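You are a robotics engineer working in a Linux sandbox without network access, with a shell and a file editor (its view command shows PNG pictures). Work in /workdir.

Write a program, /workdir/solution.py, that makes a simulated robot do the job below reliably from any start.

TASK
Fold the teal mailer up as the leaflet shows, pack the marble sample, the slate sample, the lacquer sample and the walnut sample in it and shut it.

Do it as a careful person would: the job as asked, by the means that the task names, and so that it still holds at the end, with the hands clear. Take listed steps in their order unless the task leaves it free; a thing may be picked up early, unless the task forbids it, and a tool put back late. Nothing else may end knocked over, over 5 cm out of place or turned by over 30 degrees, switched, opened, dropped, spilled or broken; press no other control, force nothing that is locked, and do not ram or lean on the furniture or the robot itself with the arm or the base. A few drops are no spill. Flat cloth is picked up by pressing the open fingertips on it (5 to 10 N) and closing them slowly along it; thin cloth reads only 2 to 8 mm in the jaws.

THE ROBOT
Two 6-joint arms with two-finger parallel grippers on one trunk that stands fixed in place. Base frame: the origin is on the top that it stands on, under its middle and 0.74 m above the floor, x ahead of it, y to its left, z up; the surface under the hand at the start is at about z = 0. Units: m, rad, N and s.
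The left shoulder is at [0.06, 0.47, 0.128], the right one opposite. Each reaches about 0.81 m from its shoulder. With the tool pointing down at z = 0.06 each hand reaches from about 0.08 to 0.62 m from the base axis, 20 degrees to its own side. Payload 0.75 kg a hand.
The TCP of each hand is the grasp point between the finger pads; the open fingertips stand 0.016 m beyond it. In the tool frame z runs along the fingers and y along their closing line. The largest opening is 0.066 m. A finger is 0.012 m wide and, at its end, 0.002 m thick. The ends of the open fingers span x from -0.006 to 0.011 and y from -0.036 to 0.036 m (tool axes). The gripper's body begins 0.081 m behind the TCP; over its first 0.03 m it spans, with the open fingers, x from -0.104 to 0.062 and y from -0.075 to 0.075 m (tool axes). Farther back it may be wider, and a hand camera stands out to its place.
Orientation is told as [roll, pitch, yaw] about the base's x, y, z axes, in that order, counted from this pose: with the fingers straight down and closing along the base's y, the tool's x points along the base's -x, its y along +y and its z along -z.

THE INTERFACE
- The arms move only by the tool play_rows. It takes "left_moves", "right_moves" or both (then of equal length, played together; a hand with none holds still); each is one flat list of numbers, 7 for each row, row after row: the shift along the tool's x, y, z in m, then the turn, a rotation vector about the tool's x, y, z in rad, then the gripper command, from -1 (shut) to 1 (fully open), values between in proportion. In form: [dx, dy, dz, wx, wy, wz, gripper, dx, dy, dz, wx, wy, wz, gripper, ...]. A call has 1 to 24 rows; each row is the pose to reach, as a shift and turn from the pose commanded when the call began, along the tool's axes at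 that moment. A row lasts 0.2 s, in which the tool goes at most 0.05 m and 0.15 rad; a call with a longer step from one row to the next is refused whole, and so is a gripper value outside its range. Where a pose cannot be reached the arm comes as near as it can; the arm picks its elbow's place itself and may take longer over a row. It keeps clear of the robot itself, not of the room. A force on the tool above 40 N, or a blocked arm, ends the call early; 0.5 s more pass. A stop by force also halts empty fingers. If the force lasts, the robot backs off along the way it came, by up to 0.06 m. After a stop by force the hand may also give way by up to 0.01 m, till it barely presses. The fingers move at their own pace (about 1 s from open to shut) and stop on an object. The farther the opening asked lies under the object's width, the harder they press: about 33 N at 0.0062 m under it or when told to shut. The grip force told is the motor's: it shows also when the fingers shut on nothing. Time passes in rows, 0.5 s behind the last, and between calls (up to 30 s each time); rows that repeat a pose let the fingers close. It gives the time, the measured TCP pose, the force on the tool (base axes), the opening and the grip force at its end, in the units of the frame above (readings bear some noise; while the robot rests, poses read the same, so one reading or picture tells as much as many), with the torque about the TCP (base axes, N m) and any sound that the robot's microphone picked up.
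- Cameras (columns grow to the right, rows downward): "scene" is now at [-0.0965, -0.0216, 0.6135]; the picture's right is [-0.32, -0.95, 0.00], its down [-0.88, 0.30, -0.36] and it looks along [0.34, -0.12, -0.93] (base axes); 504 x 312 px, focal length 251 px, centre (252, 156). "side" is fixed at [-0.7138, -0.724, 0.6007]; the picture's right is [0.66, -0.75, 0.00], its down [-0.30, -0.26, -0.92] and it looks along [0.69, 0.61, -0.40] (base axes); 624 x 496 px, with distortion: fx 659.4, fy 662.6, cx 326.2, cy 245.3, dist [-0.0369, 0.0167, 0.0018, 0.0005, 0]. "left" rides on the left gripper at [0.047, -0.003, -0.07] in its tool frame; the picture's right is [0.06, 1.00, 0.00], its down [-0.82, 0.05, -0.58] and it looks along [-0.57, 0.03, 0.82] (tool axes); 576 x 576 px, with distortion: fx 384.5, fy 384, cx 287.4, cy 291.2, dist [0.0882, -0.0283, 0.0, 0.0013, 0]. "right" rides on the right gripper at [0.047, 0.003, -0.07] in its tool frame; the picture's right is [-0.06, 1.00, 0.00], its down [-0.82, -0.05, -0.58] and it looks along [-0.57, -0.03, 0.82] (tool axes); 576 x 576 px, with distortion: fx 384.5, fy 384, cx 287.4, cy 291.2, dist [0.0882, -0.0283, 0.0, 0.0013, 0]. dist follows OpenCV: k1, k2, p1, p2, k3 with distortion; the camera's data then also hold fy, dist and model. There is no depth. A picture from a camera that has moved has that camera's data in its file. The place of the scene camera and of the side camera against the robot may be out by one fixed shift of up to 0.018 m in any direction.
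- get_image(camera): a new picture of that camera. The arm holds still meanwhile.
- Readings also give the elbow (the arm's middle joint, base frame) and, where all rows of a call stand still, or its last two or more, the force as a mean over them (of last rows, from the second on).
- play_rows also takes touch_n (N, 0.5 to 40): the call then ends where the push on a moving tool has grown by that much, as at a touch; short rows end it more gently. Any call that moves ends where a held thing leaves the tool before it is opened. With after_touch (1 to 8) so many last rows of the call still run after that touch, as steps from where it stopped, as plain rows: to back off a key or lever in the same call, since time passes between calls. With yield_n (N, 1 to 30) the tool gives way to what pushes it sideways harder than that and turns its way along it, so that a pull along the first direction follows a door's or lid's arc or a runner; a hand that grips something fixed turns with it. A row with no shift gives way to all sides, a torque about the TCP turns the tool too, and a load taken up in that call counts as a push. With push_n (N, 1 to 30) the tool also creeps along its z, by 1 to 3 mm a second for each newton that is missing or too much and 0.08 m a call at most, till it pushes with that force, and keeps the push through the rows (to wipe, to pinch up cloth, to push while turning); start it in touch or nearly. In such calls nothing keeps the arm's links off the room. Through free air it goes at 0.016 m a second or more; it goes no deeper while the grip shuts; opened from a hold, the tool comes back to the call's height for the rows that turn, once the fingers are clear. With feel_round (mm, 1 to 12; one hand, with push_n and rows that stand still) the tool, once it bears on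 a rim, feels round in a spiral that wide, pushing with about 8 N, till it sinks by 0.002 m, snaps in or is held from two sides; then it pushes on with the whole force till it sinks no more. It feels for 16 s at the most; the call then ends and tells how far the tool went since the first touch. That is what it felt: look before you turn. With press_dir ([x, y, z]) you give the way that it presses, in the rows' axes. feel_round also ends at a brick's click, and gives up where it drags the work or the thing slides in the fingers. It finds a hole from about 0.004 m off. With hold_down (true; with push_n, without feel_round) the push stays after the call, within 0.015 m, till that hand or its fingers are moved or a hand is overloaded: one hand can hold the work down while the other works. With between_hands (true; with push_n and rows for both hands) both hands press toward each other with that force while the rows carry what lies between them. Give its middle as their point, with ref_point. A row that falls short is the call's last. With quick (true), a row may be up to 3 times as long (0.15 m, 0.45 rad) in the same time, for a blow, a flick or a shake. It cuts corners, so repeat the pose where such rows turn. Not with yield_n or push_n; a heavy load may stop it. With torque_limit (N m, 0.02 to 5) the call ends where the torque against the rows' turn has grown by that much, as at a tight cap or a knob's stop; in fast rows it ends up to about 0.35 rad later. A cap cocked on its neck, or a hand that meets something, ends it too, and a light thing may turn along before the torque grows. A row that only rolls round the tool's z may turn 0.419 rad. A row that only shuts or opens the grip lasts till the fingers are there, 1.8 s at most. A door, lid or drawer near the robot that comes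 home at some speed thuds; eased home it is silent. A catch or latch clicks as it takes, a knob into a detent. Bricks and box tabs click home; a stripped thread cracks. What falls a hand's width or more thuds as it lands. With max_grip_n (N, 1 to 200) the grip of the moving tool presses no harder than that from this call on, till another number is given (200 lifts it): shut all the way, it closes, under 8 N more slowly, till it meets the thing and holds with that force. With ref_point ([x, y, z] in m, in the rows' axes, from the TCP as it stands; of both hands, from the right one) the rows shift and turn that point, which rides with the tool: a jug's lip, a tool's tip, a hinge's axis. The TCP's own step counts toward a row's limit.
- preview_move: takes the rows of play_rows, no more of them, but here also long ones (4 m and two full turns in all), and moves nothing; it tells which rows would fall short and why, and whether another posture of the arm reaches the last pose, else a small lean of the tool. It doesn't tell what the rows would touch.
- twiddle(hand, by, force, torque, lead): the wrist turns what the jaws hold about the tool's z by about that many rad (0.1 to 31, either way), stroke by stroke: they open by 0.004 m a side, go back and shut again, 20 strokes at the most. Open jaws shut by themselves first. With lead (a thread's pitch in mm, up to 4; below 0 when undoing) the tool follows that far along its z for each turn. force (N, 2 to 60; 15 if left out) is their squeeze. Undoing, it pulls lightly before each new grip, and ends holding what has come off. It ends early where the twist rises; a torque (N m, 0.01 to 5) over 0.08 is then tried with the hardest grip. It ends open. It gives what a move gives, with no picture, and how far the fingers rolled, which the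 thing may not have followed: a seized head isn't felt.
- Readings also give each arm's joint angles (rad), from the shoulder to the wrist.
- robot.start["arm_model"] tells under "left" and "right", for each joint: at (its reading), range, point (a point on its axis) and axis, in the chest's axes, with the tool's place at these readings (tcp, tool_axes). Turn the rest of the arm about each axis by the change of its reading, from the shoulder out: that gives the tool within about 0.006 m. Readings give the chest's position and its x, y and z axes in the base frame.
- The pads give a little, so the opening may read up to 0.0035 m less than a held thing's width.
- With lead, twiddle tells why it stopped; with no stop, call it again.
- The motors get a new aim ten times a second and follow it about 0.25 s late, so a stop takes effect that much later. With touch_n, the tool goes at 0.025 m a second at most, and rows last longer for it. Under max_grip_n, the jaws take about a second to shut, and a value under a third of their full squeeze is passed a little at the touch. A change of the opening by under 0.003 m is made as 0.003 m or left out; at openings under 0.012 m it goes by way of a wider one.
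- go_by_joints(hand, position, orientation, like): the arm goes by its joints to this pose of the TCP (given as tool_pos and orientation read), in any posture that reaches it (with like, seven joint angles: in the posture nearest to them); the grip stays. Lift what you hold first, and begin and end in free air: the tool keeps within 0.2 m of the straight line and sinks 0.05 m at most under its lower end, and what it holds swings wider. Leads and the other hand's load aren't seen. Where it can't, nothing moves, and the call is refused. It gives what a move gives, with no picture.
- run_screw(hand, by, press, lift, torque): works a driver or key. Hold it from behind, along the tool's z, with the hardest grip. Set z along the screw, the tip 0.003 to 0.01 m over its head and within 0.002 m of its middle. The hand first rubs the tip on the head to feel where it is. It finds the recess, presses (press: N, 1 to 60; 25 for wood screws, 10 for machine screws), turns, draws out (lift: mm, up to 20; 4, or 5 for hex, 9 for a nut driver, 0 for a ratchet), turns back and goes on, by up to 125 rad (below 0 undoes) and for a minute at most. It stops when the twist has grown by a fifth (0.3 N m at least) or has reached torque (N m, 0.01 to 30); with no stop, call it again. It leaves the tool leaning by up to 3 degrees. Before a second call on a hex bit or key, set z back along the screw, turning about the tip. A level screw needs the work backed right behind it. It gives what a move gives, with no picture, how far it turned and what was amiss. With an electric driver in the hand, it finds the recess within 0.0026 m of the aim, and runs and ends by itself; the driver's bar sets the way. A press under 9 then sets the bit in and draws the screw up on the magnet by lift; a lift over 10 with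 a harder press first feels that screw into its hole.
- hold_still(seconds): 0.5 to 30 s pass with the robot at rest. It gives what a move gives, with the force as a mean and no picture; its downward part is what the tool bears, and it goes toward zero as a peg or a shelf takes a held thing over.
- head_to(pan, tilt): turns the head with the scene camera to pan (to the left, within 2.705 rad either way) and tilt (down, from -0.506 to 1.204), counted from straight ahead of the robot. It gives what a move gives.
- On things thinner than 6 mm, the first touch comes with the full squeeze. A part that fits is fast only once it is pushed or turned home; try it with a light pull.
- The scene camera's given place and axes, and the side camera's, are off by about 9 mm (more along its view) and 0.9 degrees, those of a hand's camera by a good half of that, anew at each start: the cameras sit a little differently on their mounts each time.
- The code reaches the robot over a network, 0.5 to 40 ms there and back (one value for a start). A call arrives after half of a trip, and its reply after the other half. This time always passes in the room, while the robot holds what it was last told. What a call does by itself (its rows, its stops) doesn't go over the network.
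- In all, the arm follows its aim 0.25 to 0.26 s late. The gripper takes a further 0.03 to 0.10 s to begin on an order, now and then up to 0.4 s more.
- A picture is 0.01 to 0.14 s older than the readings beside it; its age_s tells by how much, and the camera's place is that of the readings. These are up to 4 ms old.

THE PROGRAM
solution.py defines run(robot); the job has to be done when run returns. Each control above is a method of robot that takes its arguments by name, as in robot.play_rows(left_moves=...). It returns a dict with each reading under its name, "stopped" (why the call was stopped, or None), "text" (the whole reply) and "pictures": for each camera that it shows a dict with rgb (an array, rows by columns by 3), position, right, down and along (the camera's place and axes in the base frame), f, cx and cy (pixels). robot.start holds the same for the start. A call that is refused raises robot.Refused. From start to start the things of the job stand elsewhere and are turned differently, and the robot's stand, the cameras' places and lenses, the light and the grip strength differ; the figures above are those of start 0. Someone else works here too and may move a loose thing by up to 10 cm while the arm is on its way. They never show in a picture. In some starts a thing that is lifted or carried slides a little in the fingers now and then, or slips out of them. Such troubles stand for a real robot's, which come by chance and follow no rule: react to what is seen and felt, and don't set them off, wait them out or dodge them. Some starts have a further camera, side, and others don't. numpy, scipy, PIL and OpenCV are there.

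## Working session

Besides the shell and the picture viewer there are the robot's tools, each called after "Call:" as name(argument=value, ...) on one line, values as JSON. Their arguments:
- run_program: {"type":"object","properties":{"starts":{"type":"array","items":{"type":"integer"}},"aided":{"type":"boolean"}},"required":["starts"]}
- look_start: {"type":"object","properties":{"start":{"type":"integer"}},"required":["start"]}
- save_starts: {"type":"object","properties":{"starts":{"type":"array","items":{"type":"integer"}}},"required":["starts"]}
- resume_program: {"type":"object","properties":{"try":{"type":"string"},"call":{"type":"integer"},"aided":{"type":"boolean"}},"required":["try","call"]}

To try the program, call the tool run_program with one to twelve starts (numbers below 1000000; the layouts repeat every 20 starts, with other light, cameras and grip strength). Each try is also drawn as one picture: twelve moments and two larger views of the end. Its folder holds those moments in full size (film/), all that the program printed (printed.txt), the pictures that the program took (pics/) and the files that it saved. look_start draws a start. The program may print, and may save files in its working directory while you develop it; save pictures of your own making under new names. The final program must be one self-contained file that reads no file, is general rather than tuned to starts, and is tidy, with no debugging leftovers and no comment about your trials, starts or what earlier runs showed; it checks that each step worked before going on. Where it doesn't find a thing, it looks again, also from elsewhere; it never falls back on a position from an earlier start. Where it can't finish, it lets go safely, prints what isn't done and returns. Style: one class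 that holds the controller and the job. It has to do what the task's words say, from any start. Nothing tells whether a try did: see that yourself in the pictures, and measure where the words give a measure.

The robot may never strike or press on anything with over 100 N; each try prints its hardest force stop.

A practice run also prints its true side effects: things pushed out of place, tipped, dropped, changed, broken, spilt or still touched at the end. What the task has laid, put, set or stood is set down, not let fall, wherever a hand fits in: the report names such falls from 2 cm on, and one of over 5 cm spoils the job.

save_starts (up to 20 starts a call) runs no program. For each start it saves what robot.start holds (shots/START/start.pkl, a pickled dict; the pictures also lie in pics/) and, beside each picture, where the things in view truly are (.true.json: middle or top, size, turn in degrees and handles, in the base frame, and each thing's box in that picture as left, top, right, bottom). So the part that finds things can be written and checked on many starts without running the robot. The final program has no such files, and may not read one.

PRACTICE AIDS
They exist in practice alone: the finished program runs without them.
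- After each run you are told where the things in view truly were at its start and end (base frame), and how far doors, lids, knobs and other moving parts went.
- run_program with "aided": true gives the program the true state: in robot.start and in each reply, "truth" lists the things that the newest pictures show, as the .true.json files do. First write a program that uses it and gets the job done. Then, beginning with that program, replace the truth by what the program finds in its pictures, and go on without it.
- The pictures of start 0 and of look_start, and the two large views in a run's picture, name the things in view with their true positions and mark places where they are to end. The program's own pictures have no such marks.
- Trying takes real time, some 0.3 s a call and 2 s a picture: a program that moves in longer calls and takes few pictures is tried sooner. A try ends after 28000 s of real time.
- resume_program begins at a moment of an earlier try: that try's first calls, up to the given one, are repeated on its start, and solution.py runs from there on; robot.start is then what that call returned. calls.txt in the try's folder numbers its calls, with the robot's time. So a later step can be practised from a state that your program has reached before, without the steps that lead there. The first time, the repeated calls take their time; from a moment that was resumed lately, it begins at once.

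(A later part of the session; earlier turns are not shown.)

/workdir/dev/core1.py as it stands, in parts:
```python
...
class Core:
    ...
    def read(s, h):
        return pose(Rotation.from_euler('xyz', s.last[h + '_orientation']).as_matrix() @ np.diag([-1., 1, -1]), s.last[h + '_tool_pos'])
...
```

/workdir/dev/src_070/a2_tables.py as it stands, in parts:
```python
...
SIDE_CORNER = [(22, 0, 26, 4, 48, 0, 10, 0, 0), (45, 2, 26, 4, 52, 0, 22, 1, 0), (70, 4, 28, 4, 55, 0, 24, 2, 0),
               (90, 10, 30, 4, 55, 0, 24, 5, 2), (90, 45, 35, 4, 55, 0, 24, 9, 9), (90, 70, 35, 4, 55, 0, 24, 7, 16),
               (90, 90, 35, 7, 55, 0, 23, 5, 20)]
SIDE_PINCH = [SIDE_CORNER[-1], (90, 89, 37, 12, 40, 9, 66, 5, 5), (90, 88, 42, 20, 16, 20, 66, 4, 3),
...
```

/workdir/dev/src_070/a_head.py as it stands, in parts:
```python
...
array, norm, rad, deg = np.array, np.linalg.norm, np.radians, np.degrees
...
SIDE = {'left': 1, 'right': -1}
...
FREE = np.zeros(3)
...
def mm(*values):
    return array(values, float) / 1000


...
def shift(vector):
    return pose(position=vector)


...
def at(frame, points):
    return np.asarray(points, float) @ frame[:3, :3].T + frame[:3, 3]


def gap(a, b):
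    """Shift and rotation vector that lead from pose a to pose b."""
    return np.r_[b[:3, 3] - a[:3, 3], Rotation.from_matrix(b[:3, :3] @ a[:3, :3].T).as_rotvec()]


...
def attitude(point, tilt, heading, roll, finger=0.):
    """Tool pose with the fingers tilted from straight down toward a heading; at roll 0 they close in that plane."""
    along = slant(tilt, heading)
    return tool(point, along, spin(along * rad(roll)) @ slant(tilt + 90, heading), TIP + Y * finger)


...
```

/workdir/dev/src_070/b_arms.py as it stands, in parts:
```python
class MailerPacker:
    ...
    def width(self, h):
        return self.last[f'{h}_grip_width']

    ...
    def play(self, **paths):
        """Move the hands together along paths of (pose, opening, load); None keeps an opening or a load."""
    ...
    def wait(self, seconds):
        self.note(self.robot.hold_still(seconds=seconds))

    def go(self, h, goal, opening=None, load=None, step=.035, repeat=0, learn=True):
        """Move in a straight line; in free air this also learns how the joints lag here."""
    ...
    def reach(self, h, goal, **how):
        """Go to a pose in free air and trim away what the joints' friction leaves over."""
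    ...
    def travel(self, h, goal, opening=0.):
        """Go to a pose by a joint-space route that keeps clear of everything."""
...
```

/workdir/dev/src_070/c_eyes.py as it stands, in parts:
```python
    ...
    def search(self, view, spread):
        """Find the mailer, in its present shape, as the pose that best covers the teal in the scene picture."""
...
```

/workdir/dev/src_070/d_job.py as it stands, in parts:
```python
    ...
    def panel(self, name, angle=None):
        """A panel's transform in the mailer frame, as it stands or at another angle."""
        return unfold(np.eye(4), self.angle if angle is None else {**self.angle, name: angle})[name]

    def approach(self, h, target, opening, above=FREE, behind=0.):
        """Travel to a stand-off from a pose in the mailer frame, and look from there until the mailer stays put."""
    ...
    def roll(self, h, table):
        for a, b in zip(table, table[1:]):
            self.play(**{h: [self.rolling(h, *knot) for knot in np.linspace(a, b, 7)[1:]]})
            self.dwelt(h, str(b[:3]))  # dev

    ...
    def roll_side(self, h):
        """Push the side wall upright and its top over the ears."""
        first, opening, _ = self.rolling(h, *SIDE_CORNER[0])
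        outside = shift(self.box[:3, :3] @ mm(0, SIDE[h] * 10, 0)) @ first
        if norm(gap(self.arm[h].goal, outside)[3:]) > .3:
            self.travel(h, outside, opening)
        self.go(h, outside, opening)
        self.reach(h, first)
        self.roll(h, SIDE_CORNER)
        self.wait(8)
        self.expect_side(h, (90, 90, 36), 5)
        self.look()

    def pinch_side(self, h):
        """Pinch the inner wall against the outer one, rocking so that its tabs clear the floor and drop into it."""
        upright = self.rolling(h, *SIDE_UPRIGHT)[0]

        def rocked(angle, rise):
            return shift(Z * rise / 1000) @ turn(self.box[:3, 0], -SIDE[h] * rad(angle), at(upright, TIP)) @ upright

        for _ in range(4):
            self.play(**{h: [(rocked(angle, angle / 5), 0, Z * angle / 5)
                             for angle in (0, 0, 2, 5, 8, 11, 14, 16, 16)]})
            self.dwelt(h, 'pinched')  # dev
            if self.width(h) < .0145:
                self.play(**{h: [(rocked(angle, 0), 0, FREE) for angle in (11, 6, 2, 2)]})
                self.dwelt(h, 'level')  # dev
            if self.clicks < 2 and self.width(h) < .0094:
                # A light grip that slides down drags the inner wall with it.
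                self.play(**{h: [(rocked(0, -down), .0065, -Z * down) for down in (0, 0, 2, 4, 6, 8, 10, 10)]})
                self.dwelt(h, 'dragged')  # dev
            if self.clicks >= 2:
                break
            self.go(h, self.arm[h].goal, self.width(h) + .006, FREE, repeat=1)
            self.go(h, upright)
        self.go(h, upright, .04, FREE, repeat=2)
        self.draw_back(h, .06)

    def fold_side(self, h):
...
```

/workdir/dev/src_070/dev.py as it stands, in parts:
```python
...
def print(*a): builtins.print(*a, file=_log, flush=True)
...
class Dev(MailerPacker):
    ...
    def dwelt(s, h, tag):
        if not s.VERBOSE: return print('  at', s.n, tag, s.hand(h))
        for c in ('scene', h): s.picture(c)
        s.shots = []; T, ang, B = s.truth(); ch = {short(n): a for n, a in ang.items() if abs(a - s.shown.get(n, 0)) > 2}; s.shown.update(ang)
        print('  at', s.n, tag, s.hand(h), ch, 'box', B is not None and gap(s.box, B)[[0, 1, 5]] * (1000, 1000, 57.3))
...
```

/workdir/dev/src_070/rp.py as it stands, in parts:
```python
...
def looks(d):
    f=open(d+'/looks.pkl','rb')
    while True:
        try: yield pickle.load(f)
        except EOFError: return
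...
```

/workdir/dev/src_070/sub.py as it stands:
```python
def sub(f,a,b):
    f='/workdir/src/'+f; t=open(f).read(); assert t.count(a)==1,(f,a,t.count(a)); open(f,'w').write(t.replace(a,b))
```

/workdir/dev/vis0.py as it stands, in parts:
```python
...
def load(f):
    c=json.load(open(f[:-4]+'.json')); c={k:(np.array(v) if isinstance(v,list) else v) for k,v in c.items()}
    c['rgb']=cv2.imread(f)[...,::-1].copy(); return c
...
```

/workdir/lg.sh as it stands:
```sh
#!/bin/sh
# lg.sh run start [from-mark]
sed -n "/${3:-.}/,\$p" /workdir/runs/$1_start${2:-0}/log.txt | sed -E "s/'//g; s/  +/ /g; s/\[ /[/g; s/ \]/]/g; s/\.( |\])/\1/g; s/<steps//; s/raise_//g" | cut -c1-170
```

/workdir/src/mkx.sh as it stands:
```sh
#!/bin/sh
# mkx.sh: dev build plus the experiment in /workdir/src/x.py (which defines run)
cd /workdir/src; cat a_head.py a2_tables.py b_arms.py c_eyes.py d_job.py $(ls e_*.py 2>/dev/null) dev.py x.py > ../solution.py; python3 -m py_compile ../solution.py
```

```bash
cd /workdir; cat > /tmp/corner.py <<'E'
import pickle,glob,re,sys,numpy as np
for d in sorted(glob.glob('runs/067_start*')+glob.glob('runs/070_start*')):
    f=open(d+'/looks.pkl','rb'); log=open(d+'/log.txt').read().split('\n'); k=0
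    while True:
        try: L=pickle.load(f)
        except Exception: break
        if L['who'].startswith('roll_side'):
            a=L['truth'][0]; n=L['n']
            i=[j for j,l in enumerate(log) if l.startswith('L %d '%n)][0]
            line=[l for l in log[:i] if '(90, 90, 35)' in l][-1]; h='right' if ' r tip' in line else 'left'
            g=lambda x:'%3.0f'%a[x] if x in a else '  ?'
            nxt=[l for l in log[i:] if 'pinched' in l or 'click' in l or l.startswith('L')][1:]
            rounds=next((j for j,l in enumerate(nxt) if 'click' in l or l.startswith('L')),-1)
            print(d[5:],h[0],'out',g(h+' outer wall'),'top',g(h+' wall top'),'in',g(h+' inner wall'),'fe',g(h+' front ear'),'be',g(h+' back ear'),'fw',g('front wall'),'bw',g('back wall'),re.sub(r' +',' ',line[line.index('tip'):]),rounds,'click' in nxt[rounds])
E
python3 /tmp/corner.py | sort -k2,2 -s
```

```text
067_start0 l out  88 top  98 in  38 fe  90 be  89 fw  90 bw   ? tip [-22.4 91.7 49.2] err [-2.3 -0.1 -2.7] F 23 w 24.9 1 True
067_start1 l out  88 top  98 in  35 fe  90 be  89 fw  90 bw   ? tip [-22. 92.1 48.4] err [-1.8 0.2 -3.5] F 19 w 25.5 2 True
067_start2 l out  88 top  95 in  40 fe  90 be  89 fw  90 bw   ? tip [-20.5 92.8 50.2] err [-0.3 0.9 -1.6] F 24 w 24.9 1 True
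067_start3 l out  87 top  85 in  47 fe  89 be  89 fw  90 bw   ? tip [-21.3 91.9 50.1] err [-1.2 -0. -1.7] F 23 w 25.0 0 True
067_start4 l out  88 top  98 in  33 fe  90 be  89 fw  90 bw   ? tip [-23. 91.3 48.3] err [-2.7 -0.6 -3.5] F 19 w 26.0 2 True
067_start5 l out  88 top  93 in  41 fe  89 be  89 fw  89 bw   ? tip [-22.4 90.8 49.4] err [-2.3 -1.1 -2.4] F 20 w 25.7 1 True
067_start6 l out  88 top  98 in  36 fe  90 be  89 fw  90 bw   ? tip [-21.5 91.4 48.6] err [-1.3 -0.5 -3.2] F 21 w 25.0 1 True
067_start7 l out  88 top  99 in  24 fe  90 be  90 fw  90 bw   ? tip [-19.3 92.1 53.7] err [0.7 0.4 1.7] F 31 w 25.6 1 True
070_start0 l out  89 top  98 in  40 fe  90 be  89 fw  90 bw   ? tip [-21.3 92.2 49.2] err [-1.2 0.3 -2.6] F 22 w 24.9 1 True
070_start10 l out  87 top  88 in  45 fe  89 be  89 fw  90 bw   ? tip [-21.1 92.1 49.4] err [-1. 0.2 -2.5] F 22 w 26.0 2 True
070_start11 l out  86 top  79 in  53 fe  89 be  89 fw  90 bw   ? tip [-20.2 90.9 51.6] err [-0. -0.9 -0.3] F 25 w 25.8 1 True
070_start14 l out  89 top  98 in  47 fe  90 be  90 fw  90 bw   ? tip [-21.4 92. 47.8] err [-1.3 0.1 -4. ] F 24 w 26.2 1 True
070_start15 l out  88 top  90 in  44 fe  89 be  89 fw  90 bw   ? tip [-21.8 91.8 51.2] err [-1.7 0. -0.7] F 23 w 24.4 1 True
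070_start16 l out  88 top  92 in  43 fe  89 be  89 fw  90 bw   ? tip [-20.8 90.3 49.6] err [-0.7 -1.5 -2.2] F 21 w 26.1 1 True
070_start17 l out  87 top  87 in  45 fe  89 be  89 fw  90 bw   ? tip [-21.5 93.1 49.6] err [-1.4 1.2 -2.2] F 28 w 25.5 1 True
070_start18 l out  87 top  83 in  49 fe  89 be  89 fw  90 bw   ? tip [-21.4 90.3 51. ] err [-1.2 -1.5 -0.9] F 28 w 24.8 1 True
070_start19 l out  87 top  88 in  45 fe  89 be  89 fw  90 bw   ? tip [-21.2 92.1 49.9] err [-1. 0.2 -2. ] F 25 w 25.4 1 True
070_start8 l out  88 top  89 in  47 fe  89 be  89 fw  90 bw   ? tip [-21.2 91.8 52.4] err [-1.1 -0.1 0.5] F 30 w 24.4 1 True
070_start9 l out  87 top  88 in  45 fe  89 be  89 fw  90 bw   ? tip [-22. 91.1 49.6] err [-1.8 -0.7 -2.3] F 28 w 25.9 1 True
067_start0 r out  90 top  98 in  32 fe  90 be  90 fw  89 bw   ? tip [-24.4 -91.9 48.6] err [-4.3 -0.2 -3.5] F 27 w 25.8 1 True
067_start1 r out  90 top  98 in  31 fe  90 be  90 fw  87 bw   ? tip [-21.4 -91. 50.6] err [-1.4 0.7 -1.5] F 22 w 25.9 1 True
067_start2 r out  90 top  99 in  31 fe  90 be  90 fw  90 bw   ? tip [-23.9 -92.2 49.3] err [-3.8 -0.5 -2.7] F 23 w 25.5 1 True
067_start3 r out  91 top  96 in  32 fe  98 be  94 fw  90 bw   ? tip [-22.7 -91.2 51.6] err [-2.7 0.5 -0.5] F 24 w 25.5 1 True
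067_start4 r out  90 top  99 in  47 fe  90 be  90 fw  90 bw   ? tip [-22.3 -92.4 48.2] err [-2.3 -0.7 -3.8] F 22 w 27.4 2 True
067_start5 r out  89 top  97 in  34 fe  90 be  91 fw  90 bw   ? tip [-21.6 -92. 50.4] err [-1.6 -0.4 -1.7] F 25 w 25.7 1 True
067_start6 r out  89 top  93 in  42 fe  90 be  90 fw  90 bw   ? tip [-21. -90.8 50.6] err [-1. 0.8 -1.5] F 23 w 24.7 1 True
067_start7 r out  90 top  93 in  38 fe  91 be  92 fw  88 bw   ? tip [-20.8 -91.5 51.1] err [-0.8 0.1 -1. ] F 22 w 25.3 1 True
070_start0 r out  91 top  87 in  21 fe 108 be 106 fw  89 bw   ? tip [-18.2 -95.4 55.5] err [ 1.7 -3.9 3.3] F 28 w 23.4 1 True
070_start10 r out  90 top  98 in  39 fe   ? be  93 fw  89 bw  86 tip [-21.6 -92.5 48.9] err [-1.6 -0.9 -3.3] F 23 w 26.5 4 False
070_start10 r out  89 top  95 in  66 fe  90 be  90 fw  90 bw   ? tip [-24.3 -92.5 47.9] err [-4.2 -0.9 -4.2] F 23 w 26.8 2 True
070_start11 r out  89 top  98 in  40 fe  90 be  89 fw  88 bw   ? tip [-20.1 -94. 48.9] err [-0.1 -2.4 -3.2] F 22 w 25.2 2 True
070_start13 r out  87 top  68 in  65 fe  91 be  89 fw  89 bw   ? tip [-20.3 -93.4 51.5] err [-0.3 -1.7 -0.6] F 32 w 25.1 4 False
070_start13 r out  88 top  48 in  67 fe 117 be  89 fw  90 bw   ? tip [-21.2 -88.5 75.4] err [-1.2 2.8 22.8] F 38 w 22.9 4 False
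070_start13 r out  90 top  60 in  82 fe  91 be  90 fw  90 bw   ? tip [-26. -91. 53.7] err [-5.8 0.6 1.5] F 26 w 25.3 4 False
070_start13 r out  91 top  44 in  86 fe 100 be  92 fw  90 bw   ? tip [-26.2 -91.1 55.7] err [-6.1 0.6 3.5] F 29 w 24.3 4 False
070_start14 r out  89 top  99 in  46 fe  90 be  90 fw  88 bw   ? tip [-21.2 -92.4 49.1] err [-1.3 -0.8 -3.1] F 22 w 26.6 4 True
070_start15 r out  88 top  90 in  45 fe  89 be  89 fw  90 bw   ? tip [-21.7 -93.4 49.8] err [-1.6 -1.8 -2.3] F 32 w 25.0 1 True
070_start16 r out  90 top  91 in  45 fe  92 be  90 fw  90 bw   ? tip [-22.3 -91.8 48.2] err [-2.3 -0.1 -3.9] F 28 w 26.7 1 True
070_start17 r out  90 top  99 in  30 fe  90 be  90 fw  90 bw   ? tip [-23.7 -91.8 49.5] err [-3.6 -0.1 -2.6] F 27 w 25.1 1 True
070_start18 r out  91 top  82 in  24 fe   ? be 105 fw  90 bw  86 tip [-17.2 -95. 56.1] err [ 2.7 -3.5 3.9] F 28 w 23.5 1 True
070_start19 r out  90 top  98 in  35 fe  90 be  90 fw  91 bw   ? tip [-21.1 -92.2 48.8] err [-1.1 -0.6 -3.4] F 20 w 25.7 1 True
070_start8 r out  90 top  98 in  41 fe  91 be  90 fw  90 bw   ? tip [-21.8 -91.6 50. ] err [-1.7 -0. -2.2] F 23 w 25.0 2 True
070_start9 r out  91 top  90 in  22 fe 105 be 102 fw  89 bw   ? tip [-19.1 -93.7 55.6] err [ 0.9 -2.2 3.3] F 34 w 24.5 3 True
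```

```bash
cd /workdir/src; cat > x.py <<'E'
class Xp(Dev):
    VERBOSE = True
    OFF = (0, 0, 3)
    def rolling(s, h, *k):
        g, o, l = Dev.rolling(s, h, *k)
        return shift(s.box[:3, :3] @ mm(*s.OFF)) @ g, o, l
    def hand(s, h):
        return Dev.hand(s, h) + ' f %s' % (s.box[:3, :3].T @ s.last[h + '_wrist_force'])
    def seg(s, h, a, b, parts=1):
        for part in np.split(np.linspace(a, b, 7)[1:], parts):
            s.play(**{h: [s.rolling(h, *k) for k in part]}); s.dwelt(h, str(part[-1][[1, 3, 6]]))
    def test(s, h):
        first, opening, _ = s.rolling(h, *SIDE_CORNER[0])
        outside = shift(s.box[:3, :3] @ mm(0, SIDE[h] * 10, 0)) @ first
        s.go(h, outside, opening); s.reach(h, first)
        s.play(**{h: [s.rolling(h, *k) for a, b in zip(SIDE_CORNER[:3], SIDE_CORNER[1:4]) for k in np.linspace(a, b, 7)[1:]]}); s.dwelt(h, 'up')
        T = SIDE_CORNER[3:] + [(90, 90, 35, 7, 55, 0, 28, 7, 20), (90, 90, 35, 12, 55, 0, 35, 8, 20)]
        for a, b in zip(T, T[1:]): s.seg(h, a, b)
        s.wait(4); s.dwelt(h, 'waited')
def run(robot):
    Xp(robot, ('071_start13', 'corner')).test('right')
E
./mkx.sh
```

```text
(no output)
```

Call:
resume_program(try="071_start13", call=362, aided=true)

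```text
start 13: the program ran to its end; ended at 514 s after 26 calls; force stops 0; side effects: mailer front is still touched; mailer right side is still touched; mailer right roll is still touched; mailer right inner is still touched; picture: runs/072_start13/film.png
truly, at the start (base frame, m): teal mailer middle [0.139, 0.148, 0.002], turned -106.0 degrees; marble sample middle [0.068, -0.225, 0.014], turned -120.0 degrees; teal mailer inside top [0.143, 0.147, 0.003], turned -106.0 degrees; slate sample middle [0.105, -0.341, 0.014], turned -120.0 degrees; lacquer sample middle [0.025, -0.29, 0.014], turned -126.0 degrees; walnut sample middle [0.147, -0.276, 0.014], turned -126.0 degrees; teal mailer right lid wing middle [0.288, -0.008, 0.002], turned to 0.0 degrees (shut 90.0, open 0.0); teal mailer right back ear middle [0.195, 0.005, 0.002], turned to 0.0 degrees (shut 90.0, open 0.0); teal mailer lid middle [0.317, 0.098, 0.002], turned to -0.0 degrees (shut 90.0, open 0.0); teal mailer tuck flap middle [0.401, 0.075, 0.002], turned to -0.0 degrees (shut 90.0, open 0.0); teal mailer back wall middle [0.229, 0.123, 0.002], turned to -0.0 degrees (shut 90.0, open 0.0); teal mailer right outer wall middle [0.104, 0.023, 0.002], turned to 0.0 degrees (shut 90.0, open 0.0); teal mailer right wall top middle [0.095, -0.011, 0.002], turned to 0.0 degrees (shut 90.0, open 0.0); mailer leaflet middle [0.558, 0.026, 0.133], turned -86.0 degrees; teal mailer right inner wall middle [0.086, -0.044, 0.002], turned to 0.0 degrees (shut 90.0, open 0.0); teal mailer left lid wing middle [0.348, 0.204, 0.002], turned to 0.0 degrees (shut 90.0, open 0.0)
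truly, at the end (base frame, m): teal mailer middle [0.272, 0.189, 0.002], turned -91.0 degrees; marble sample middle [0.068, -0.225, 0.014], turned -120.0 degrees; teal mailer inside top [0.276, 0.189, 0.003], turned -91.0 degrees; slate sample middle [0.105, -0.341, 0.014], turned -120.0 degrees; lacquer sample middle [0.025, -0.29, 0.014], turned -126.0 degrees; walnut sample middle [0.147, -0.276, 0.014], turned -126.0 degrees; teal mailer right outer wall middle [0.27, 0.09, 0.033], turned to 87.9 degrees (shut 90.0, open 0.0); teal mailer right front ear middle [0.235, 0.095, 0.032], turned to 89.4 degrees (shut 90.0, open 0.0); teal mailer right wall top middle [0.27, 0.092, 0.065], turned to 88.0 degrees (shut 90.0, open 0.0); teal mailer right inner wall middle [0.27, 0.116, 0.041], turned to 53.2 degrees (shut 90.0, open 0.0); teal mailer right back ear middle [0.305, 0.093, 0.033], turned to 89.3 degrees (shut 90.0, open 0.0); teal mailer front wall middle [0.21, 0.191, 0.033], turned to 88.9 degrees (shut 90.0, open 0.0); teal mailer left front ear middle [0.207, 0.313, 0.032], turned to -12.6 degrees (shut 90.0, open 0.0); teal mailer left outer wall middle [0.275, 0.319, 0.002], turned to 0.7 degrees (shut 90.0, open 0.0); teal mailer right lid wing middle [0.334, 0.077, 0.125], turned to 1.4 degrees (shut 90.0, open 0.0); teal mailer back wall middle [0.335, 0.188, 0.033], turned to 87.6 degrees (shut 90.0, open 0.0)
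truly, parts that move: teal mailer right lid wing turns from 90 (shut) to 0 (open) degrees: 0 at the start, 0 to 4.6 on the way, 1.4 at the end; teal mailer right back ear turns from 90 (shut) to 0 (open) degrees: 0 at the start, 0 to 90.3 on the way, 89.3 at the end; teal mailer lid turns from 90 (shut) to 0 (open) degrees: -0 at the start, -0.2 to 1.5 on the way, 1.5 at the end; teal mailer tuck flap turns from 90 (shut) to 0 (open) degrees: -0 at the start, -0 to -0 on the way, -0 at the end; teal mailer back wall turns from 90 (shut) to 0 (open) degrees: -0 at the start, -0 to 92.2 on the way, 87.6 at the end; teal mailer right outer wall turns from 90 (shut) to 0 (open) degrees: 0 at the start, -0.1 to 90.4 on the way, 87.9 at the end; teal mailer right wall top turns from 90 (shut) to 0 (open) degrees: 0 at the start, -1.3 to 88.1 on the way, 88 at the end; teal mailer right inner wall turns from 90 (shut) to 0 (open) degrees: 0 at the start, 0 to 73.4 on the way, 53.2 at the end
```

```bash
cd /workdir; ./lg.sh 072 13 | tail -32
```

```text
 at 370 up r tip [-19.4 -102.1 65.7] err [0.6 0.5 -2.7] F 8 w 25.1 f [-2.4 -6.6 3.7] {rowa: 90.4, rbe: 90.0} box [2.2 -1.7 -0.5]
 at 373 [45 4 24] r tip [-19.8 -95.6 61.6] err [0.2 1.2 -2.9] F 11 w 25.8 f [-0.2 -7.8 8.1] {rwat: 15.9, riwa: 73.4} box [1.9 -1.7 -0.8]
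 at 376 [70 4 24] r tip [-20.5 -94 52.1] err [-0.5 0.7 -8.1] F 17 w 25.0 f [0.5 -6.6 15.6] {rwat: 60.4, rowa: 86.7, riwa: 71.1} box [1.9 -1.7 -0.8]
 at 379 [90 7 23] r tip [-20.5 -93 52.4] err [-0.5 -1.4 -2.8] F 27 w 25.4 f [-2.3 -11.3 24.8] {rwat: 56.5, riwa: 73.2} box [1.9 -1.5 -0.7]
 at 382 [90 7 28] r tip [-23 -92.3 43.7] err [-3 0.8 -9.3] F 21 w 31.0 f [3.4 12 16.6] {rwat: 78.5, riwa: 64.0} box [1.4 -2.6 -1.1]
 at 385 [90 12 35] r tip [-24 -89.9 36.9] err [-4 1.1 -10.3] F 17 w 37.1 f [0.9 -0.8 17.3] {rwat: 88.1, riwa: 53.5} box [1.5 -2.6 -1.1]
 at 388 waited r tip [-24.1 -89.9 36.9] err [-4 1.1 -10.4] F 19 w 37.3 f [1.9 0.5 18.8] {} box [1.5 -2.6 -1.1]
```

```bash
cd /workdir; cat > /tmp/pinch.py <<'E'
import glob,re,sys,numpy as np
for d in sorted(sum([glob.glob('runs/%s_start*'%r) for r in sys.argv[1:]],[])):
    log=open(d+'/log.txt').read().split('\n'); out=''
    for l in log:
        m=re.search(r'at \d+ (pinched|level|dragged) (.) tip \[(.*?)\] err \[(.*?)\] F (\d+) w ([\d.]+)',l)
        if m:
            z=float(m[3].split()[2])
            out+= (' |%s z%.0f %s'%(m[2],z,m[6]) if m[1]=='pinched' else ' %s%s'%(m[1][0],m[6]))
        elif 'heard' in l and 'click' in l: out+=' C%d'%l.count('click')
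    print(d[5:].replace('start',''),out[:230])
E
python3 /tmp/pinch.py 067 070
```

```text
067_0  |r z35 13.8 l8.4 C2 d9.0 |l z38 13.5 C2 l8.7
067_1  |r z32 14.7 C2 |r z28 14.7 |l z36 14.0 l10.5 |l z35 14.0 l8.8 C2 d9.1
067_2  |r z34 14.1 l8.4 C2 d8.7 |l z37 13.5 l8.4 C2 d9.0
067_3  |r z33 13.8 l8.3 C2 d8.6 C2 |l z35 13.8 l8.6
067_4  |r z28 14.5 |r z30 14.4 l9.2 C2 d9.3 |l z37 14.3 l10.9 |l z35 14.1 l9.2 C2 d9.2
067_5  |r z33 13.9 C2 l8.6 |l z36 13.5 l8.6 C2 d9.2
067_6  |r z39 13.7 l8.5 C2 d9.0 |l z37 13.7 l8.5 C2 d9.1
067_7  |r z35 14.1 l8.3 C2 d9.3 |l z38 13.4 C2 l8.6
070_0  |r z42 12.9 l8.7 C2 d9.6 |l z38 13.5 l8.4 C2 d9.0
070_10  |r z25 15.3 |r z26 15.1 |r z29 15.1 |r z27 15.1 |r z30 14.8 |r z33 14.3 l8.6 C2 d9.1 |l z36 14.0 l9.6 |l z35 14.0 l8.6 C2 d9.1
070_11  |r z40 13.9 l9.9 |r z39 13.6 l8.8 C2 d9.2 |l z38 14.3 l9.2 C2 d9.2
070_13  |r z39 13.3 l8.2 d8.6 |r z35 13.8 l8.2 d8.6 |r z34 13.8 l8.2 d8.5 |r z38 13.3 l8.2 d8.5 |r z40 13.0 l8.2 d8.6 |r z37 13.4 l8.2 d8.5 |r z39 13.1 l8.2 d9.0 |r z37 13.4 l8.0 d8.3 |r z39 13.3 l8.2 d8.3 |r z37 13.4 l8.2 d8.6 |r z39 13
070_14  |r z28 15.4 |r z28 15.0 |r z30 14.7 |r z32 14.4 l8.6 C2 d9.3 |l z35 13.8 l9.3 C2 d9.3
070_15  |r z43 13.3 l8.7 C2 d9.0 |l z38 13.3 l8.5 C2 d8.8
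070_16  |r z36 14.2 l8.7 C2 d9.3 |l z37 13.6 C2 l8.7
070_17  |r z37 13.3 l8.4 C2 d9.1 |l z38 13.7 l8.4 C2 d9.1
070_18  |r z37 13.5 l8.4 C2 d8.9 |l z36 13.5 l8.4 C2 d8.9
070_19  |r z38 13.5 l8.5 C2 d8.8 |l z36 13.7 l8.5 C2 d9.0
070_8  |r z26 14.5 |r z27 14.3 l8.3 C2 d8.7 |l z38 13.3 l8.5 C2 d8.9
070_9  |r z25 15.1 |r z27 14.6 |r z30 14.2 l8.4 C2 d9.1 |l z36 13.7 l8.6 C2 d9.1
```

```bash
cd /workdir/src; cat > /tmp/ed.py <<'E'
from sub import sub
sub('a2_tables.py', """               (90, 90, 35, 7, 55, 0, 23, 5, 20)]""", """               (90, 90, 35, 7, 55, 0, 29, 6, 20), (90, 90, 35, 13, 55, 0, 37, 6, 20)]""")
sub('d_job.py', '''        first, opening, _ = self.rolling(h, *SIDE_CORNER[0])
        outside = shift(self.box[:3, :3] @ mm(0, SIDE[h] * 10, 0)) @ first
        if norm(gap(self.arm[h].goal, outside)[3:]) > .3:
            self.travel(h, outside, opening)
        self.go(h, outside, opening)
        self.reach(h, first)
        self.roll(h, SIDE_CORNER)
        self.wait(8)
''', '''        sign, outer = SIDE[h], f'{h} outer wall'

        def shoving(angle):
            point = at(self.panel(outer, angle), mm(-20, sign * 147, -2))
            return attitude(point, 55, -90 * sign, 90 + 90 * sign, sign * .017)

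        if self.angle[f'{h} wall top'] + self.angle[f'{h} inner wall'] > 75:
            # The wall has been rolled before and curls away from the upper finger, so the lower one raises it.
            first = self.angle[outer] - 10
            self.reach(h, self.approach(h, lambda: shoving(first), .034, behind=.05))
            self.play(**{h: [(self.box @ shoving(angle), None, FREE) for angle in np.linspace(first, 90, 12)]})
            self.roll(h, SIDE_CORNER[4:])
        else:
            first, opening, _ = self.rolling(h, *SIDE_CORNER[0])
            outside = shift(self.box[:3, :3] @ mm(0, sign * 10, 0)) @ first
            if norm(gap(self.arm[h].goal, outside)[3:]) > .3:
                self.travel(h, outside, opening)
            self.go(h, outside, opening)
            self.reach(h, first)
            self.roll(h, SIDE_CORNER)
        self.wait(8)
''')
sub('d_job.py', '''        for _ in range(4):
            self.play(**{h: [(rocked(angle, angle / 5), 0, Z * angle / 5)
                             for angle in (0, 0, 2, 5, 8, 11, 14, 16, 16)]})
            self.dwelt(h, 'pinched')  # dev
            if self.width(h) < .0145:
                self.play(**{h: [(rocked(angle, 0), 0, FREE) for angle in (11, 6, 2, 2)]})
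                self.dwelt(h, 'level')  # dev
''', '''        for _ in range(4):
            self.reach(h, self.arm[h].goal, learn=False)
            self.dwelt(h, 'trimmed')  # dev
            self.play(**{h: [(rocked(angle, angle / 5), 0, Z * angle / 5)
                             for angle in (0, 0, 2, 5, 8, 11, 14, 16, 16)]})
            self.dwelt(h, 'pinched')  # dev
            self.play(**{h: [(rocked(angle, 0), 0, FREE) for angle in (11, 6, 2, 2)]})
            self.dwelt(h, 'level')  # dev
''')
sub('d_job.py', '''            self.go(h, self.arm[h].goal, self.width(h) + .006, FREE, repeat=1)
            self.go(h, upright)
        self.go(h, upright, .04, FREE, repeat=2)
''', '''            self.go(h, self.arm[h].goal, self.width(h) + .006, FREE, repeat=1, learn=False)
            self.go(h, upright, learn=False)
        self.go(h, upright, .04, FREE, repeat=2, learn=False)
''')
E
python3 /tmp/ed.py
cat > x.py <<'E'
class Xp(Dev):
    VERBOSE = True
    OFF = (0, 0, 3)
    def rolling(s, h, *k):
        g, o, l = Dev.rolling(s, h, *k)
        return shift(s.box[:3, :3] @ mm(*s.OFF)) @ g, o, l
    def hold_for(s, h, t): pass
def run(robot):
    Xp(robot, ('071_start13', 'corner')).fold_side('right')
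E
./mkx.sh
```

```text
Traceback (most recent call last):
  File "/tmp/ed.py", line 1, in <module>
    from sub import sub
ModuleNotFoundError: No module named 'sub'
```

Call:
resume_program(try="071_start13", call=362, aided=true)

```text
start 13: the program crashed; ended at 560 s after 86 calls; force stops 0; side effects: mailer front is still touched; picture: runs/073_start13/film.png
truly, at the start (base frame, m): teal mailer middle [0.139, 0.148, 0.002], turned -106.0 degrees; marble sample middle [0.068, -0.225, 0.014], turned -120.0 degrees; teal mailer inside top [0.143, 0.147, 0.003], turned -106.0 degrees; slate sample middle [0.105, -0.341, 0.014], turned -120.0 degrees; lacquer sample middle [0.025, -0.29, 0.014], turned -126.0 degrees; walnut sample middle [0.147, -0.276, 0.014], turned -126.0 degrees; teal mailer right lid wing middle [0.288, -0.008, 0.002], turned to 0.0 degrees (shut 90.0, open 0.0); teal mailer right back ear middle [0.195, 0.005, 0.002], turned to 0.0 degrees (shut 90.0, open 0.0); teal mailer lid middle [0.317, 0.098, 0.002], turned to -0.0 degrees (shut 90.0, open 0.0); teal mailer tuck flap middle [0.401, 0.075, 0.002], turned to -0.0 degrees (shut 90.0, open 0.0); teal mailer back wall middle [0.229, 0.123, 0.002], turned to -0.0 degrees (shut 90.0, open 0.0); teal mailer right outer wall middle [0.104, 0.023, 0.002], turned to 0.0 degrees (shut 90.0, open 0.0); teal mailer right wall top middle [0.095, -0.011, 0.002], turned to 0.0 degrees (shut 90.0, open 0.0); mailer leaflet middle [0.558, 0.026, 0.133], turned -86.0 degrees; teal mailer right inner wall middle [0.086, -0.044, 0.002], turned to 0.0 degrees (shut 90.0, open 0.0); teal mailer left lid wing middle [0.348, 0.204, 0.002], turned to 0.0 degrees (shut 90.0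, open 0.0)
truly, at the end (base frame, m): teal mailer middle [0.274, 0.192, 0.002], turned -91.0 degrees; marble sample middle [0.068, -0.225, 0.014], turned -120.0 degrees; teal mailer inside top [0.278, 0.192, 0.003], turned -91.0 degrees; slate sample middle [0.105, -0.341, 0.014], turned -120.0 degrees; lacquer sample middle [0.025, -0.29, 0.014], turned -126.0 degrees; walnut sample middle [0.147, -0.276, 0.014], turned -126.0 degrees; teal mailer front wall middle [0.212, 0.193, 0.033], turned to 88.6 degrees (shut 90.0, open 0.0); teal mailer right inner wall middle [0.272, 0.083, 0.069], turned to 73.1 degrees (shut 90.0, open 0.0); teal mailer left front ear middle [0.208, 0.315, 0.032], turned to -12.6 degrees (shut 90.0, open 0.0); teal mailer right front ear middle [0.237, 0.097, 0.032], turned to 88.7 degrees (shut 90.0, open 0.0); teal mailer right wall top middle [0.271, 0.054, 0.055], turned to 33.9 degrees (shut 90.0, open 0.0); teal mailer right outer wall middle [0.272, 0.074, 0.027], turned to 51.9 degrees (shut 90.0, open 0.0); teal mailer left outer wall middle [0.276, 0.322, 0.002], turned to 0.7 degrees (shut 90.0, open 0.0); teal mailer right back ear middle [0.308, 0.095, 0.033], turned to 87.1 degrees (shut 90.0, open 0.0); teal mailer right lid wing middle [0.338, 0.08, 0.125], turned to 1.4 degrees (shut 90.0, open 0.0); teal mailer left wall top middle [0.277, 0.356, 0.002], turned to -0.0 degrees (shut 90.0, open 0.0)
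truly, parts that move: teal mailer right lid wing turns from 90 (shut) to 0 (open) degrees: 0 at the start, 0 to 1.4 on the way, 1.4 at the end; teal mailer right back ear turns from 90 (shut) to 0 (open) degrees: 0 at the start, 0 to 90.1 on the way, 87.1 at the end; teal mailer lid turns from 90 (shut) to 0 (open) degrees: -0 at the start, -0 to -0 on the way, -0 at the end; teal mailer tuck flap turns from 90 (shut) to 0 (open) degrees: -0 at the start, -0 to -0 on the way, -0 at the end; teal mailer back wall turns from 90 (shut) to 0 (open) degrees: -0 at the start, -0 to 87.9 on the way, 87 at the end; teal mailer right outer wall turns from 90 (shut) to 0 (open) degrees: 0 at the start, 0 to 90.5 on the way, 51.9 at the end; teal mailer right wall top turns from 90 (shut) to 0 (open) degrees: 0 at the start, 0 to 60.4 on the way, 33.9 at the end; teal mailer right inner wall turns from 90 (shut) to 0 (open) degrees: 0 at the start, 0 to 126.3 on the way, 73.1 at the end
Traceback (most recent call last):
  File "solution.py", line 1736, in run
    Xp(robot, ('071_start13', 'corner')).fold_side('right')
    ~~~~~~~~~~~~~~~~~~~~~~~~~~~~~~~~~~~~~~~~~~~~~~^^^^^^^^^
  File "solution.py", line 1294, in fold_side
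    self.require(self.angle[outer] > 80, f'the {h} wall springs open again')
    ~~~~~~~~~~~~^^^^^^^^^^^^^^^^^^^^^^^^^^^^^^^^^^^^^^^^^^^^^^^^^^^^^^^^^^^^
  File "solution.py", line 846, in require
    raise RuntimeError(trouble)
RuntimeError: the right wall springs open again
```

```bash
cd /workdir; ./lg.sh 073 13 | sed 's/ box .*//' | tail -32
```

```text
 at 370 (45, 2, 26) r tip [-18.2 -157.1 46.3] err [1.1 -0.3 -2.4] F 3 w 21.9 {rowa: 45.8}
 at 373 (70, 4, 28) r tip [-18.4 -130.4 63.2] err [1.5 -1.1 -1.5] F 7 w 25.0 {rowa: 69.0}
 at 376 (90, 10, 30) r tip [-18.8 -102.5 66.4] err [1.2 0.1 -2] F 7 w 25.1 {rowa: 90.1, rbe: 89.7}
 at 379 (90, 45, 35) r tip [-19.6 -95.4 61.5] err [0.4 1.4 -3.1] F 11 w 25.8 {rwat: 15.2, riwa: 75.9}
 at 382 (90, 70, 35) r tip [-20.2 -93.1 54.4] err [-0.2 1.5 -5.9] F 14 w 24.8 {rwat: 37.3, riwa: 90.3}
 at 385 (90, 90, 35) r tip [-20.2 -91.9 53.1] err [-0.2 -0.3 -2] F 23 w 25.9 {rwat: 42.8, riwa: 85.4}
L 387 roll_side<fold_side [272 193 0] e [-1.1 2.1 0.7] s83 rwat 42(+48) rfe 91(-7) riwa 85(-49) rbe 90(-5) 
 !! 388 roll<fold_side stopped in row 6 (right hand): the held thing left the tool
 at 391 (90, 89, 37) r tip [-20.8 -91.2 45.1] err [-3.5 -0.4 -8.4] F 6 w 25.0 {rwat: 31.5, rowa: 87.6, riwa: 112.8}
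 at 394 (90, 88, 42) r tip [-18.3 -86.1 50.8] err [-5.5 1.5 -1.6] F 16 w 24.6 {rwat: 34.2, riwa: 100.9, rowa: 90.4}
 at 397 (90, 88, 50) r tip [-12.8 -78.9 41.4] err [-2.3 2.2 5.2] F 23 w 36.6 {}
 at 400 (90, 90, 68) r tip [-10.8 -84.6 39.9] err [-1.2 3.7 4.3] F 16 w 22.1 {rwat: 35.5, riwa: 118.2}
 at 403 pinched r tip [-15.6 -91.2 39.5] err [-6 3.8 0.8] F 18 w 13.0 {rwat: 44.8, riwa: 126.3}
 at 406 level r tip [-14.5 -93.6 37.9] err [-4.8 1.4 2.4] F 15 w 8.2 {rwat: 57.1, riwa: 122.1}
 at 409 dragged r tip [-14.3 -93.8 31.4] err [-4.5 1.1 5.9] F 18 w 8.3 {riwa: 119.3, rwat: 60.3}
 at 414 pinched r tip [-16 -92 36] err [-6.4 3.3 -2.7] F 19 w 13.3 {riwa: 125.2, rwat: 46.7}
 at 417 level r tip [-14 -94 35] err [-4.3 1.2 -0.5] F 14 w 8.0 {rwat: 59.0, riwa: 120.5}
 at 420 dragged r tip [-13.7 -93.9 32.6] err [-4 1.3 7.1] F 17 w 8.3 {}
 at 425 pinched r tip [-15.2 -92.1 37] err [-5.6 3.2 -1.7] F 19 w 13.3 {rwat: 46.9, riwa: 125.1}
 at 428 level r tip [-14.3 -94.3 36.1] err [-4.7 0.8 0.6] F 14 w 8.2 {rwat: 59.4, riwa: 120.2}
 at 431 dragged r tip [-14.2 -94.5 32.5] err [-4.5 0.4 7] F 19 w 8.6 {}
 at 436 pinched r tip [-16.5 -92.2 35.9] err [-6.9 3 -2.8] F 17 w 13.4 {riwa: 125.0, rwat: 47.0}
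 at 439 level r tip [-14.6 -94.4 35.5] err [-4.9 0.8 -0] F 13 w 8.0 {rwat: 58.8, riwa: 120.7}
 at 442 dragged r tip [-14.2 -93.7 33.1] err [-4.5 1.3 7.6] F 18 w 8.5 {}
L 448 fold_side [272 194 -1] e [-1.6 1.9 0.7] s83 r80 riwa 73(-8) rwat 34(+9) rowa 52(-2) 
```

```bash
cd /workdir/src; PYTHONPATH=. python3 /tmp/ed.py && sed -i 's/^    Xp(robot, (.071_start13., .corner.)).fold_side(.right.)/    s = Xp(robot, ("071_start13", "corner"))\n    try: s.fold_side("right")\n    except RuntimeError as e: print(e)/' x.py && ./mkx.sh; tail -4 x.py
```

```text
def run(robot):
    s = Xp(robot, ("071_start13", "corner"))
    try: s.fold_side("right")
    except RuntimeError as e: print(e)
```

Call:
resume_program(try="071_start13", call=362, aided=true)

```text
start 13: the program ran to its end; ended at 577 s after 114 calls; force stops 0; side effects: mailer front is still touched; picture: runs/074_start13/film.png
truly, at the start (base frame, m): teal mailer middle [0.139, 0.148, 0.002], turned -106.0 degrees; marble sample middle [0.068, -0.225, 0.014], turned -120.0 degrees; teal mailer inside top [0.143, 0.147, 0.003], turned -106.0 degrees; slate sample middle [0.105, -0.341, 0.014], turned -120.0 degrees; lacquer sample middle [0.025, -0.29, 0.014], turned -126.0 degrees; walnut sample middle [0.147, -0.276, 0.014], turned -126.0 degrees; teal mailer right lid wing middle [0.288, -0.008, 0.002], turned to 0.0 degrees (shut 90.0, open 0.0); teal mailer right back ear middle [0.195, 0.005, 0.002], turned to 0.0 degrees (shut 90.0, open 0.0); teal mailer lid middle [0.317, 0.098, 0.002], turned to -0.0 degrees (shut 90.0, open 0.0); teal mailer tuck flap middle [0.401, 0.075, 0.002], turned to -0.0 degrees (shut 90.0, open 0.0); teal mailer back wall middle [0.229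, 0.123, 0.002], turned to -0.0 degrees (shut 90.0, open 0.0); teal mailer right outer wall middle [0.104, 0.023, 0.002], turned to 0.0 degrees (shut 90.0, open 0.0); teal mailer right wall top middle [0.095, -0.011, 0.002], turned to 0.0 degrees (shut 90.0, open 0.0); mailer leaflet middle [0.558, 0.026, 0.133], turned -86.0 degrees; teal mailer right inner wall middle [0.086, -0.044, 0.002], turned to 0.0 degrees (shut 90.0, open 0.0); teal mailer left lid wing middle [0.348, 0.204, 0.002], turned to 0.0 degrees (shut 90.0, open 0.0)
truly, at the end (base frame, m): teal mailer middle [0.274, 0.191, 0.002], turned -92.0 degrees; marble sample middle [0.068, -0.225, 0.014], turned -120.0 degrees; teal mailer inside top [0.278, 0.19, 0.003], turned -92.0 degrees; slate sample middle [0.105, -0.341, 0.014], turned -120.0 degrees; lacquer sample middle [0.025, -0.29, 0.014], turned -126.0 degrees; walnut sample middle [0.147, -0.276, 0.014], turned -126.0 degrees; teal mailer right inner wall middle [0.27, 0.082, 0.067], turned to 76.6 degrees (shut 90.0, open 0.0); teal mailer front wall middle [0.212, 0.192, 0.033], turned to 88.7 degrees (shut 90.0, open 0.0); teal mailer left front ear middle [0.209, 0.314, 0.032], turned to -12.6 degrees (shut 90.0, open 0.0); teal mailer right front ear middle [0.236, 0.096, 0.032], turned to 89.0 degrees (shut 90.0, open 0.0); teal mailer right wall top middle [0.27, 0.053, 0.055], turned to 33.7 degrees (shut 90.0, open 0.0); teal mailer right outer wall middle [0.27, 0.073, 0.027], turned to 51.9 degrees (shut 90.0, open 0.0); teal mailer left outer wall middle [0.278, 0.32, 0.002], turned to 0.6 degrees (shut 90.0, open 0.0); teal mailer right back ear middle [0.307, 0.093, 0.033], turned to 87.1 degrees (shut 90.0, open 0.0);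 teal mailer right lid wing middle [0.338, 0.078, 0.125], turned to 1.3 degrees (shut 90.0, open 0.0); teal mailer left wall top middle [0.279, 0.355, 0.002], turned to -0.0 degrees (shut 90.0, open 0.0)
truly, parts that move: teal mailer right lid wing turns from 90 (shut) to 0 (open) degrees: 0 at the start, 0 to 1.4 on the way, 1.3 at the end; teal mailer right back ear turns from 90 (shut) to 0 (open) degrees: 0 at the start, 0 to 90.2 on the way, 87.1 at the end; teal mailer lid turns from 90 (shut) to 0 (open) degrees: -0 at the start, -0 to -0 on the way, -0 at the end; teal mailer tuck flap turns from 90 (shut) to 0 (open) degrees: -0 at the start, -0 to -0 on the way, -0 at the end; teal mailer back wall turns from 90 (shut) to 0 (open) degrees: -0 at the start, -0 to 87.9 on the way, 86.5 at the end; teal mailer right outer wall turns from 90 (shut) to 0 (open) degrees: 0 at the start, 0 to 90.5 on the way, 51.9 at the end; teal mailer right wall top turns from 90 (shut) to 0 (open) degrees: 0 at the start, 0 to 60.3 on the way, 33.7 at the end; teal mailer right inner wall turns from 90 (shut) to 0 (open) degrees: 0 at the start, 0 to 135.7 on the way, 76.6 at the end
```

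```bash
cd /workdir; ./lg.sh 074 13 | sed 's/ box .*//' | tail -32
```

```text
 at 370 (45, 2, 26) r tip [-18.1 -157.5 46.7] err [1.4 -0.6 -2] F 2 w 21.9 {rowa: 45.6}
 at 373 (70, 4, 28) r tip [-19.8 -129.7 63.6] err [0.2 -0.4 -1] F 7 w 25.0 {rowa: 69.6}
 at 376 (90, 10, 30) r tip [-19.9 -101.9 66.2] err [0.1 0.7 -2.2] F 8 w 25.1 {rowa: 90.4, rbe: 90.0}
 at 379 (90, 45, 35) r tip [-20.5 -95 61.2] err [-0.5 1.8 -3.3] F 11 w 25.8 {rwat: 15.6, riwa: 77.0}
 at 382 (90, 70, 35) r tip [-21 -92.7 54.7] err [-0.9 2 -5.6] F 13 w 24.6 {rwat: 32.2, riwa: 94.2}
 at 385 (90, 90, 35) r tip [-21.8 -92.8 47.1] err [-1.7 0.6 -5.5] F 21 w 28.6 {rowa: 86.6, riwa: 108.8}
 at 388 (90, 90, 35) r tip [-23.1 -90 37.3] err [-3.1 0.8 -8.5] F 17 w 39.4 {rwat: 30.0}
L 390 roll_side<fold_side [271 193 0] e [-1.1 2.6 0.6] s84 rfe 89(-6) rwat 31(+59) riwa 108(-72) 
 !! 391 roll<fold_side stopped in row 6 (right hand): the held thing left the tool
 at 394 (90, 89, 37) r tip [-24.8 -90.7 41.9] err [-7.4 0.3 -11.5] F 8 w 23.4 {rwat: 14.4, rowa: 89.8, riwa: 135.7}
 at 397 (90, 88, 42) r tip [-16.3 -85.8 51.7] err [-3.5 1.8 -0.8] F 14 w 25.0 {rwat: 20.5, riwa: 111.9}
 at 400 (90, 88, 50) r tip [-12.6 -78.3 42.4] err [-2.2 2.8 6.2] F 22 w 37.8 {}
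 !! 401 roll<fold_side stopped in row 4 (right hand): the held thing left the tool
 at 404 (90, 90, 68) r tip [-10 -85.1 36.9] err [-0.4 3.2 1.3] F 15 w 21.8 {riwa: 131.1, rwat: 23.8}
 at 410 trimmed r tip [-12.3 -88.2 35] err [-2.7 0.5 -0.6] F 7 w 21.6 {riwa: 133.8}
 at 413 pinched r tip [-16.2 -91.4 37.8] err [-6.5 3.7 -0.9] F 19 w 13.3 {rwat: 44.7, riwa: 126.4}
 at 416 level r tip [-14.5 -93.9 36.2] err [-4.7 1.1 0.7] F 15 w 8.0 {rwat: 57.4, riwa: 122.0}
 at 419 dragged r tip [-13.9 -93.7 33.5] err [-4.1 1.2 8] F 19 w 8.5 {riwa: 119.7, rwat: 59.9}
 at 427 trimmed r tip [-11.2 -94 37.9] err [-1.6 1 2.4] F 3 w 14.9 {rwat: 48.1, riwa: 124.5}
 at 430 pinched r tip [-12.4 -92.7 39.2] err [-2.8 2.3 0.4] F 17 w 13.1 {rwat: 45.1}
 at 433 level r tip [-11.5 -94.9 37.6] err [-1.8 0.2 2.1] F 18 w 8.0 {rwat: 58.3, riwa: 121.1}
 at 436 dragged r tip [-11.1 -94.6 32.6] err [-1.3 0.4 7.1] F 18 w 8.6 {}
 at 444 trimmed r tip [-11.2 -95.8 40.9] err [-1.7 -0.7 5.4] F 7 w 15.4 {rwat: 49.5, riwa: 124.2}
 at 447 pinched r tip [-12.3 -93.3 40.5] err [-2.7 1.8 1.8] F 13 w 12.6 {rwat: 45.7}
 at 450 level r tip [-11 -94.5 39.1] err [-1.3 0.6 3.6] F 17 w 8.0 {rwat: 58.6, riwa: 120.9}
 at 453 dragged r tip [-11 -94.4 33.9] err [-1.2 0.5 8.4] F 18 w 8.3 {}
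 at 461 trimmed r tip [-11.7 -94.1 39.7] err [-2.1 0.9 4.1] F 5 w 14.9 {rwat: 46.4, riwa: 124.7}
 at 464 pinched r tip [-11.6 -93.3 42.8] err [-2 1.8 4.1] F 11 w 12.3 {}
 at 467 level r tip [-11.5 -94.5 41.1] err [-1.8 0.5 5.6] F 17 w 8.2 {rwat: 57.8, riwa: 121.6}
 at 470 dragged r tip [-10.7 -94.4 32] err [-0.9 0.5 6.5] F 19 w 8.3 {riwa: 119.3, rwat: 60.3}
L 476 fold_side [272 193 -1] e [-1.6 2.1 0.4] s84 r75 riwa 77(-7) rwat 34(+9) rowa 52(-2) 
the right wall springs open again
```

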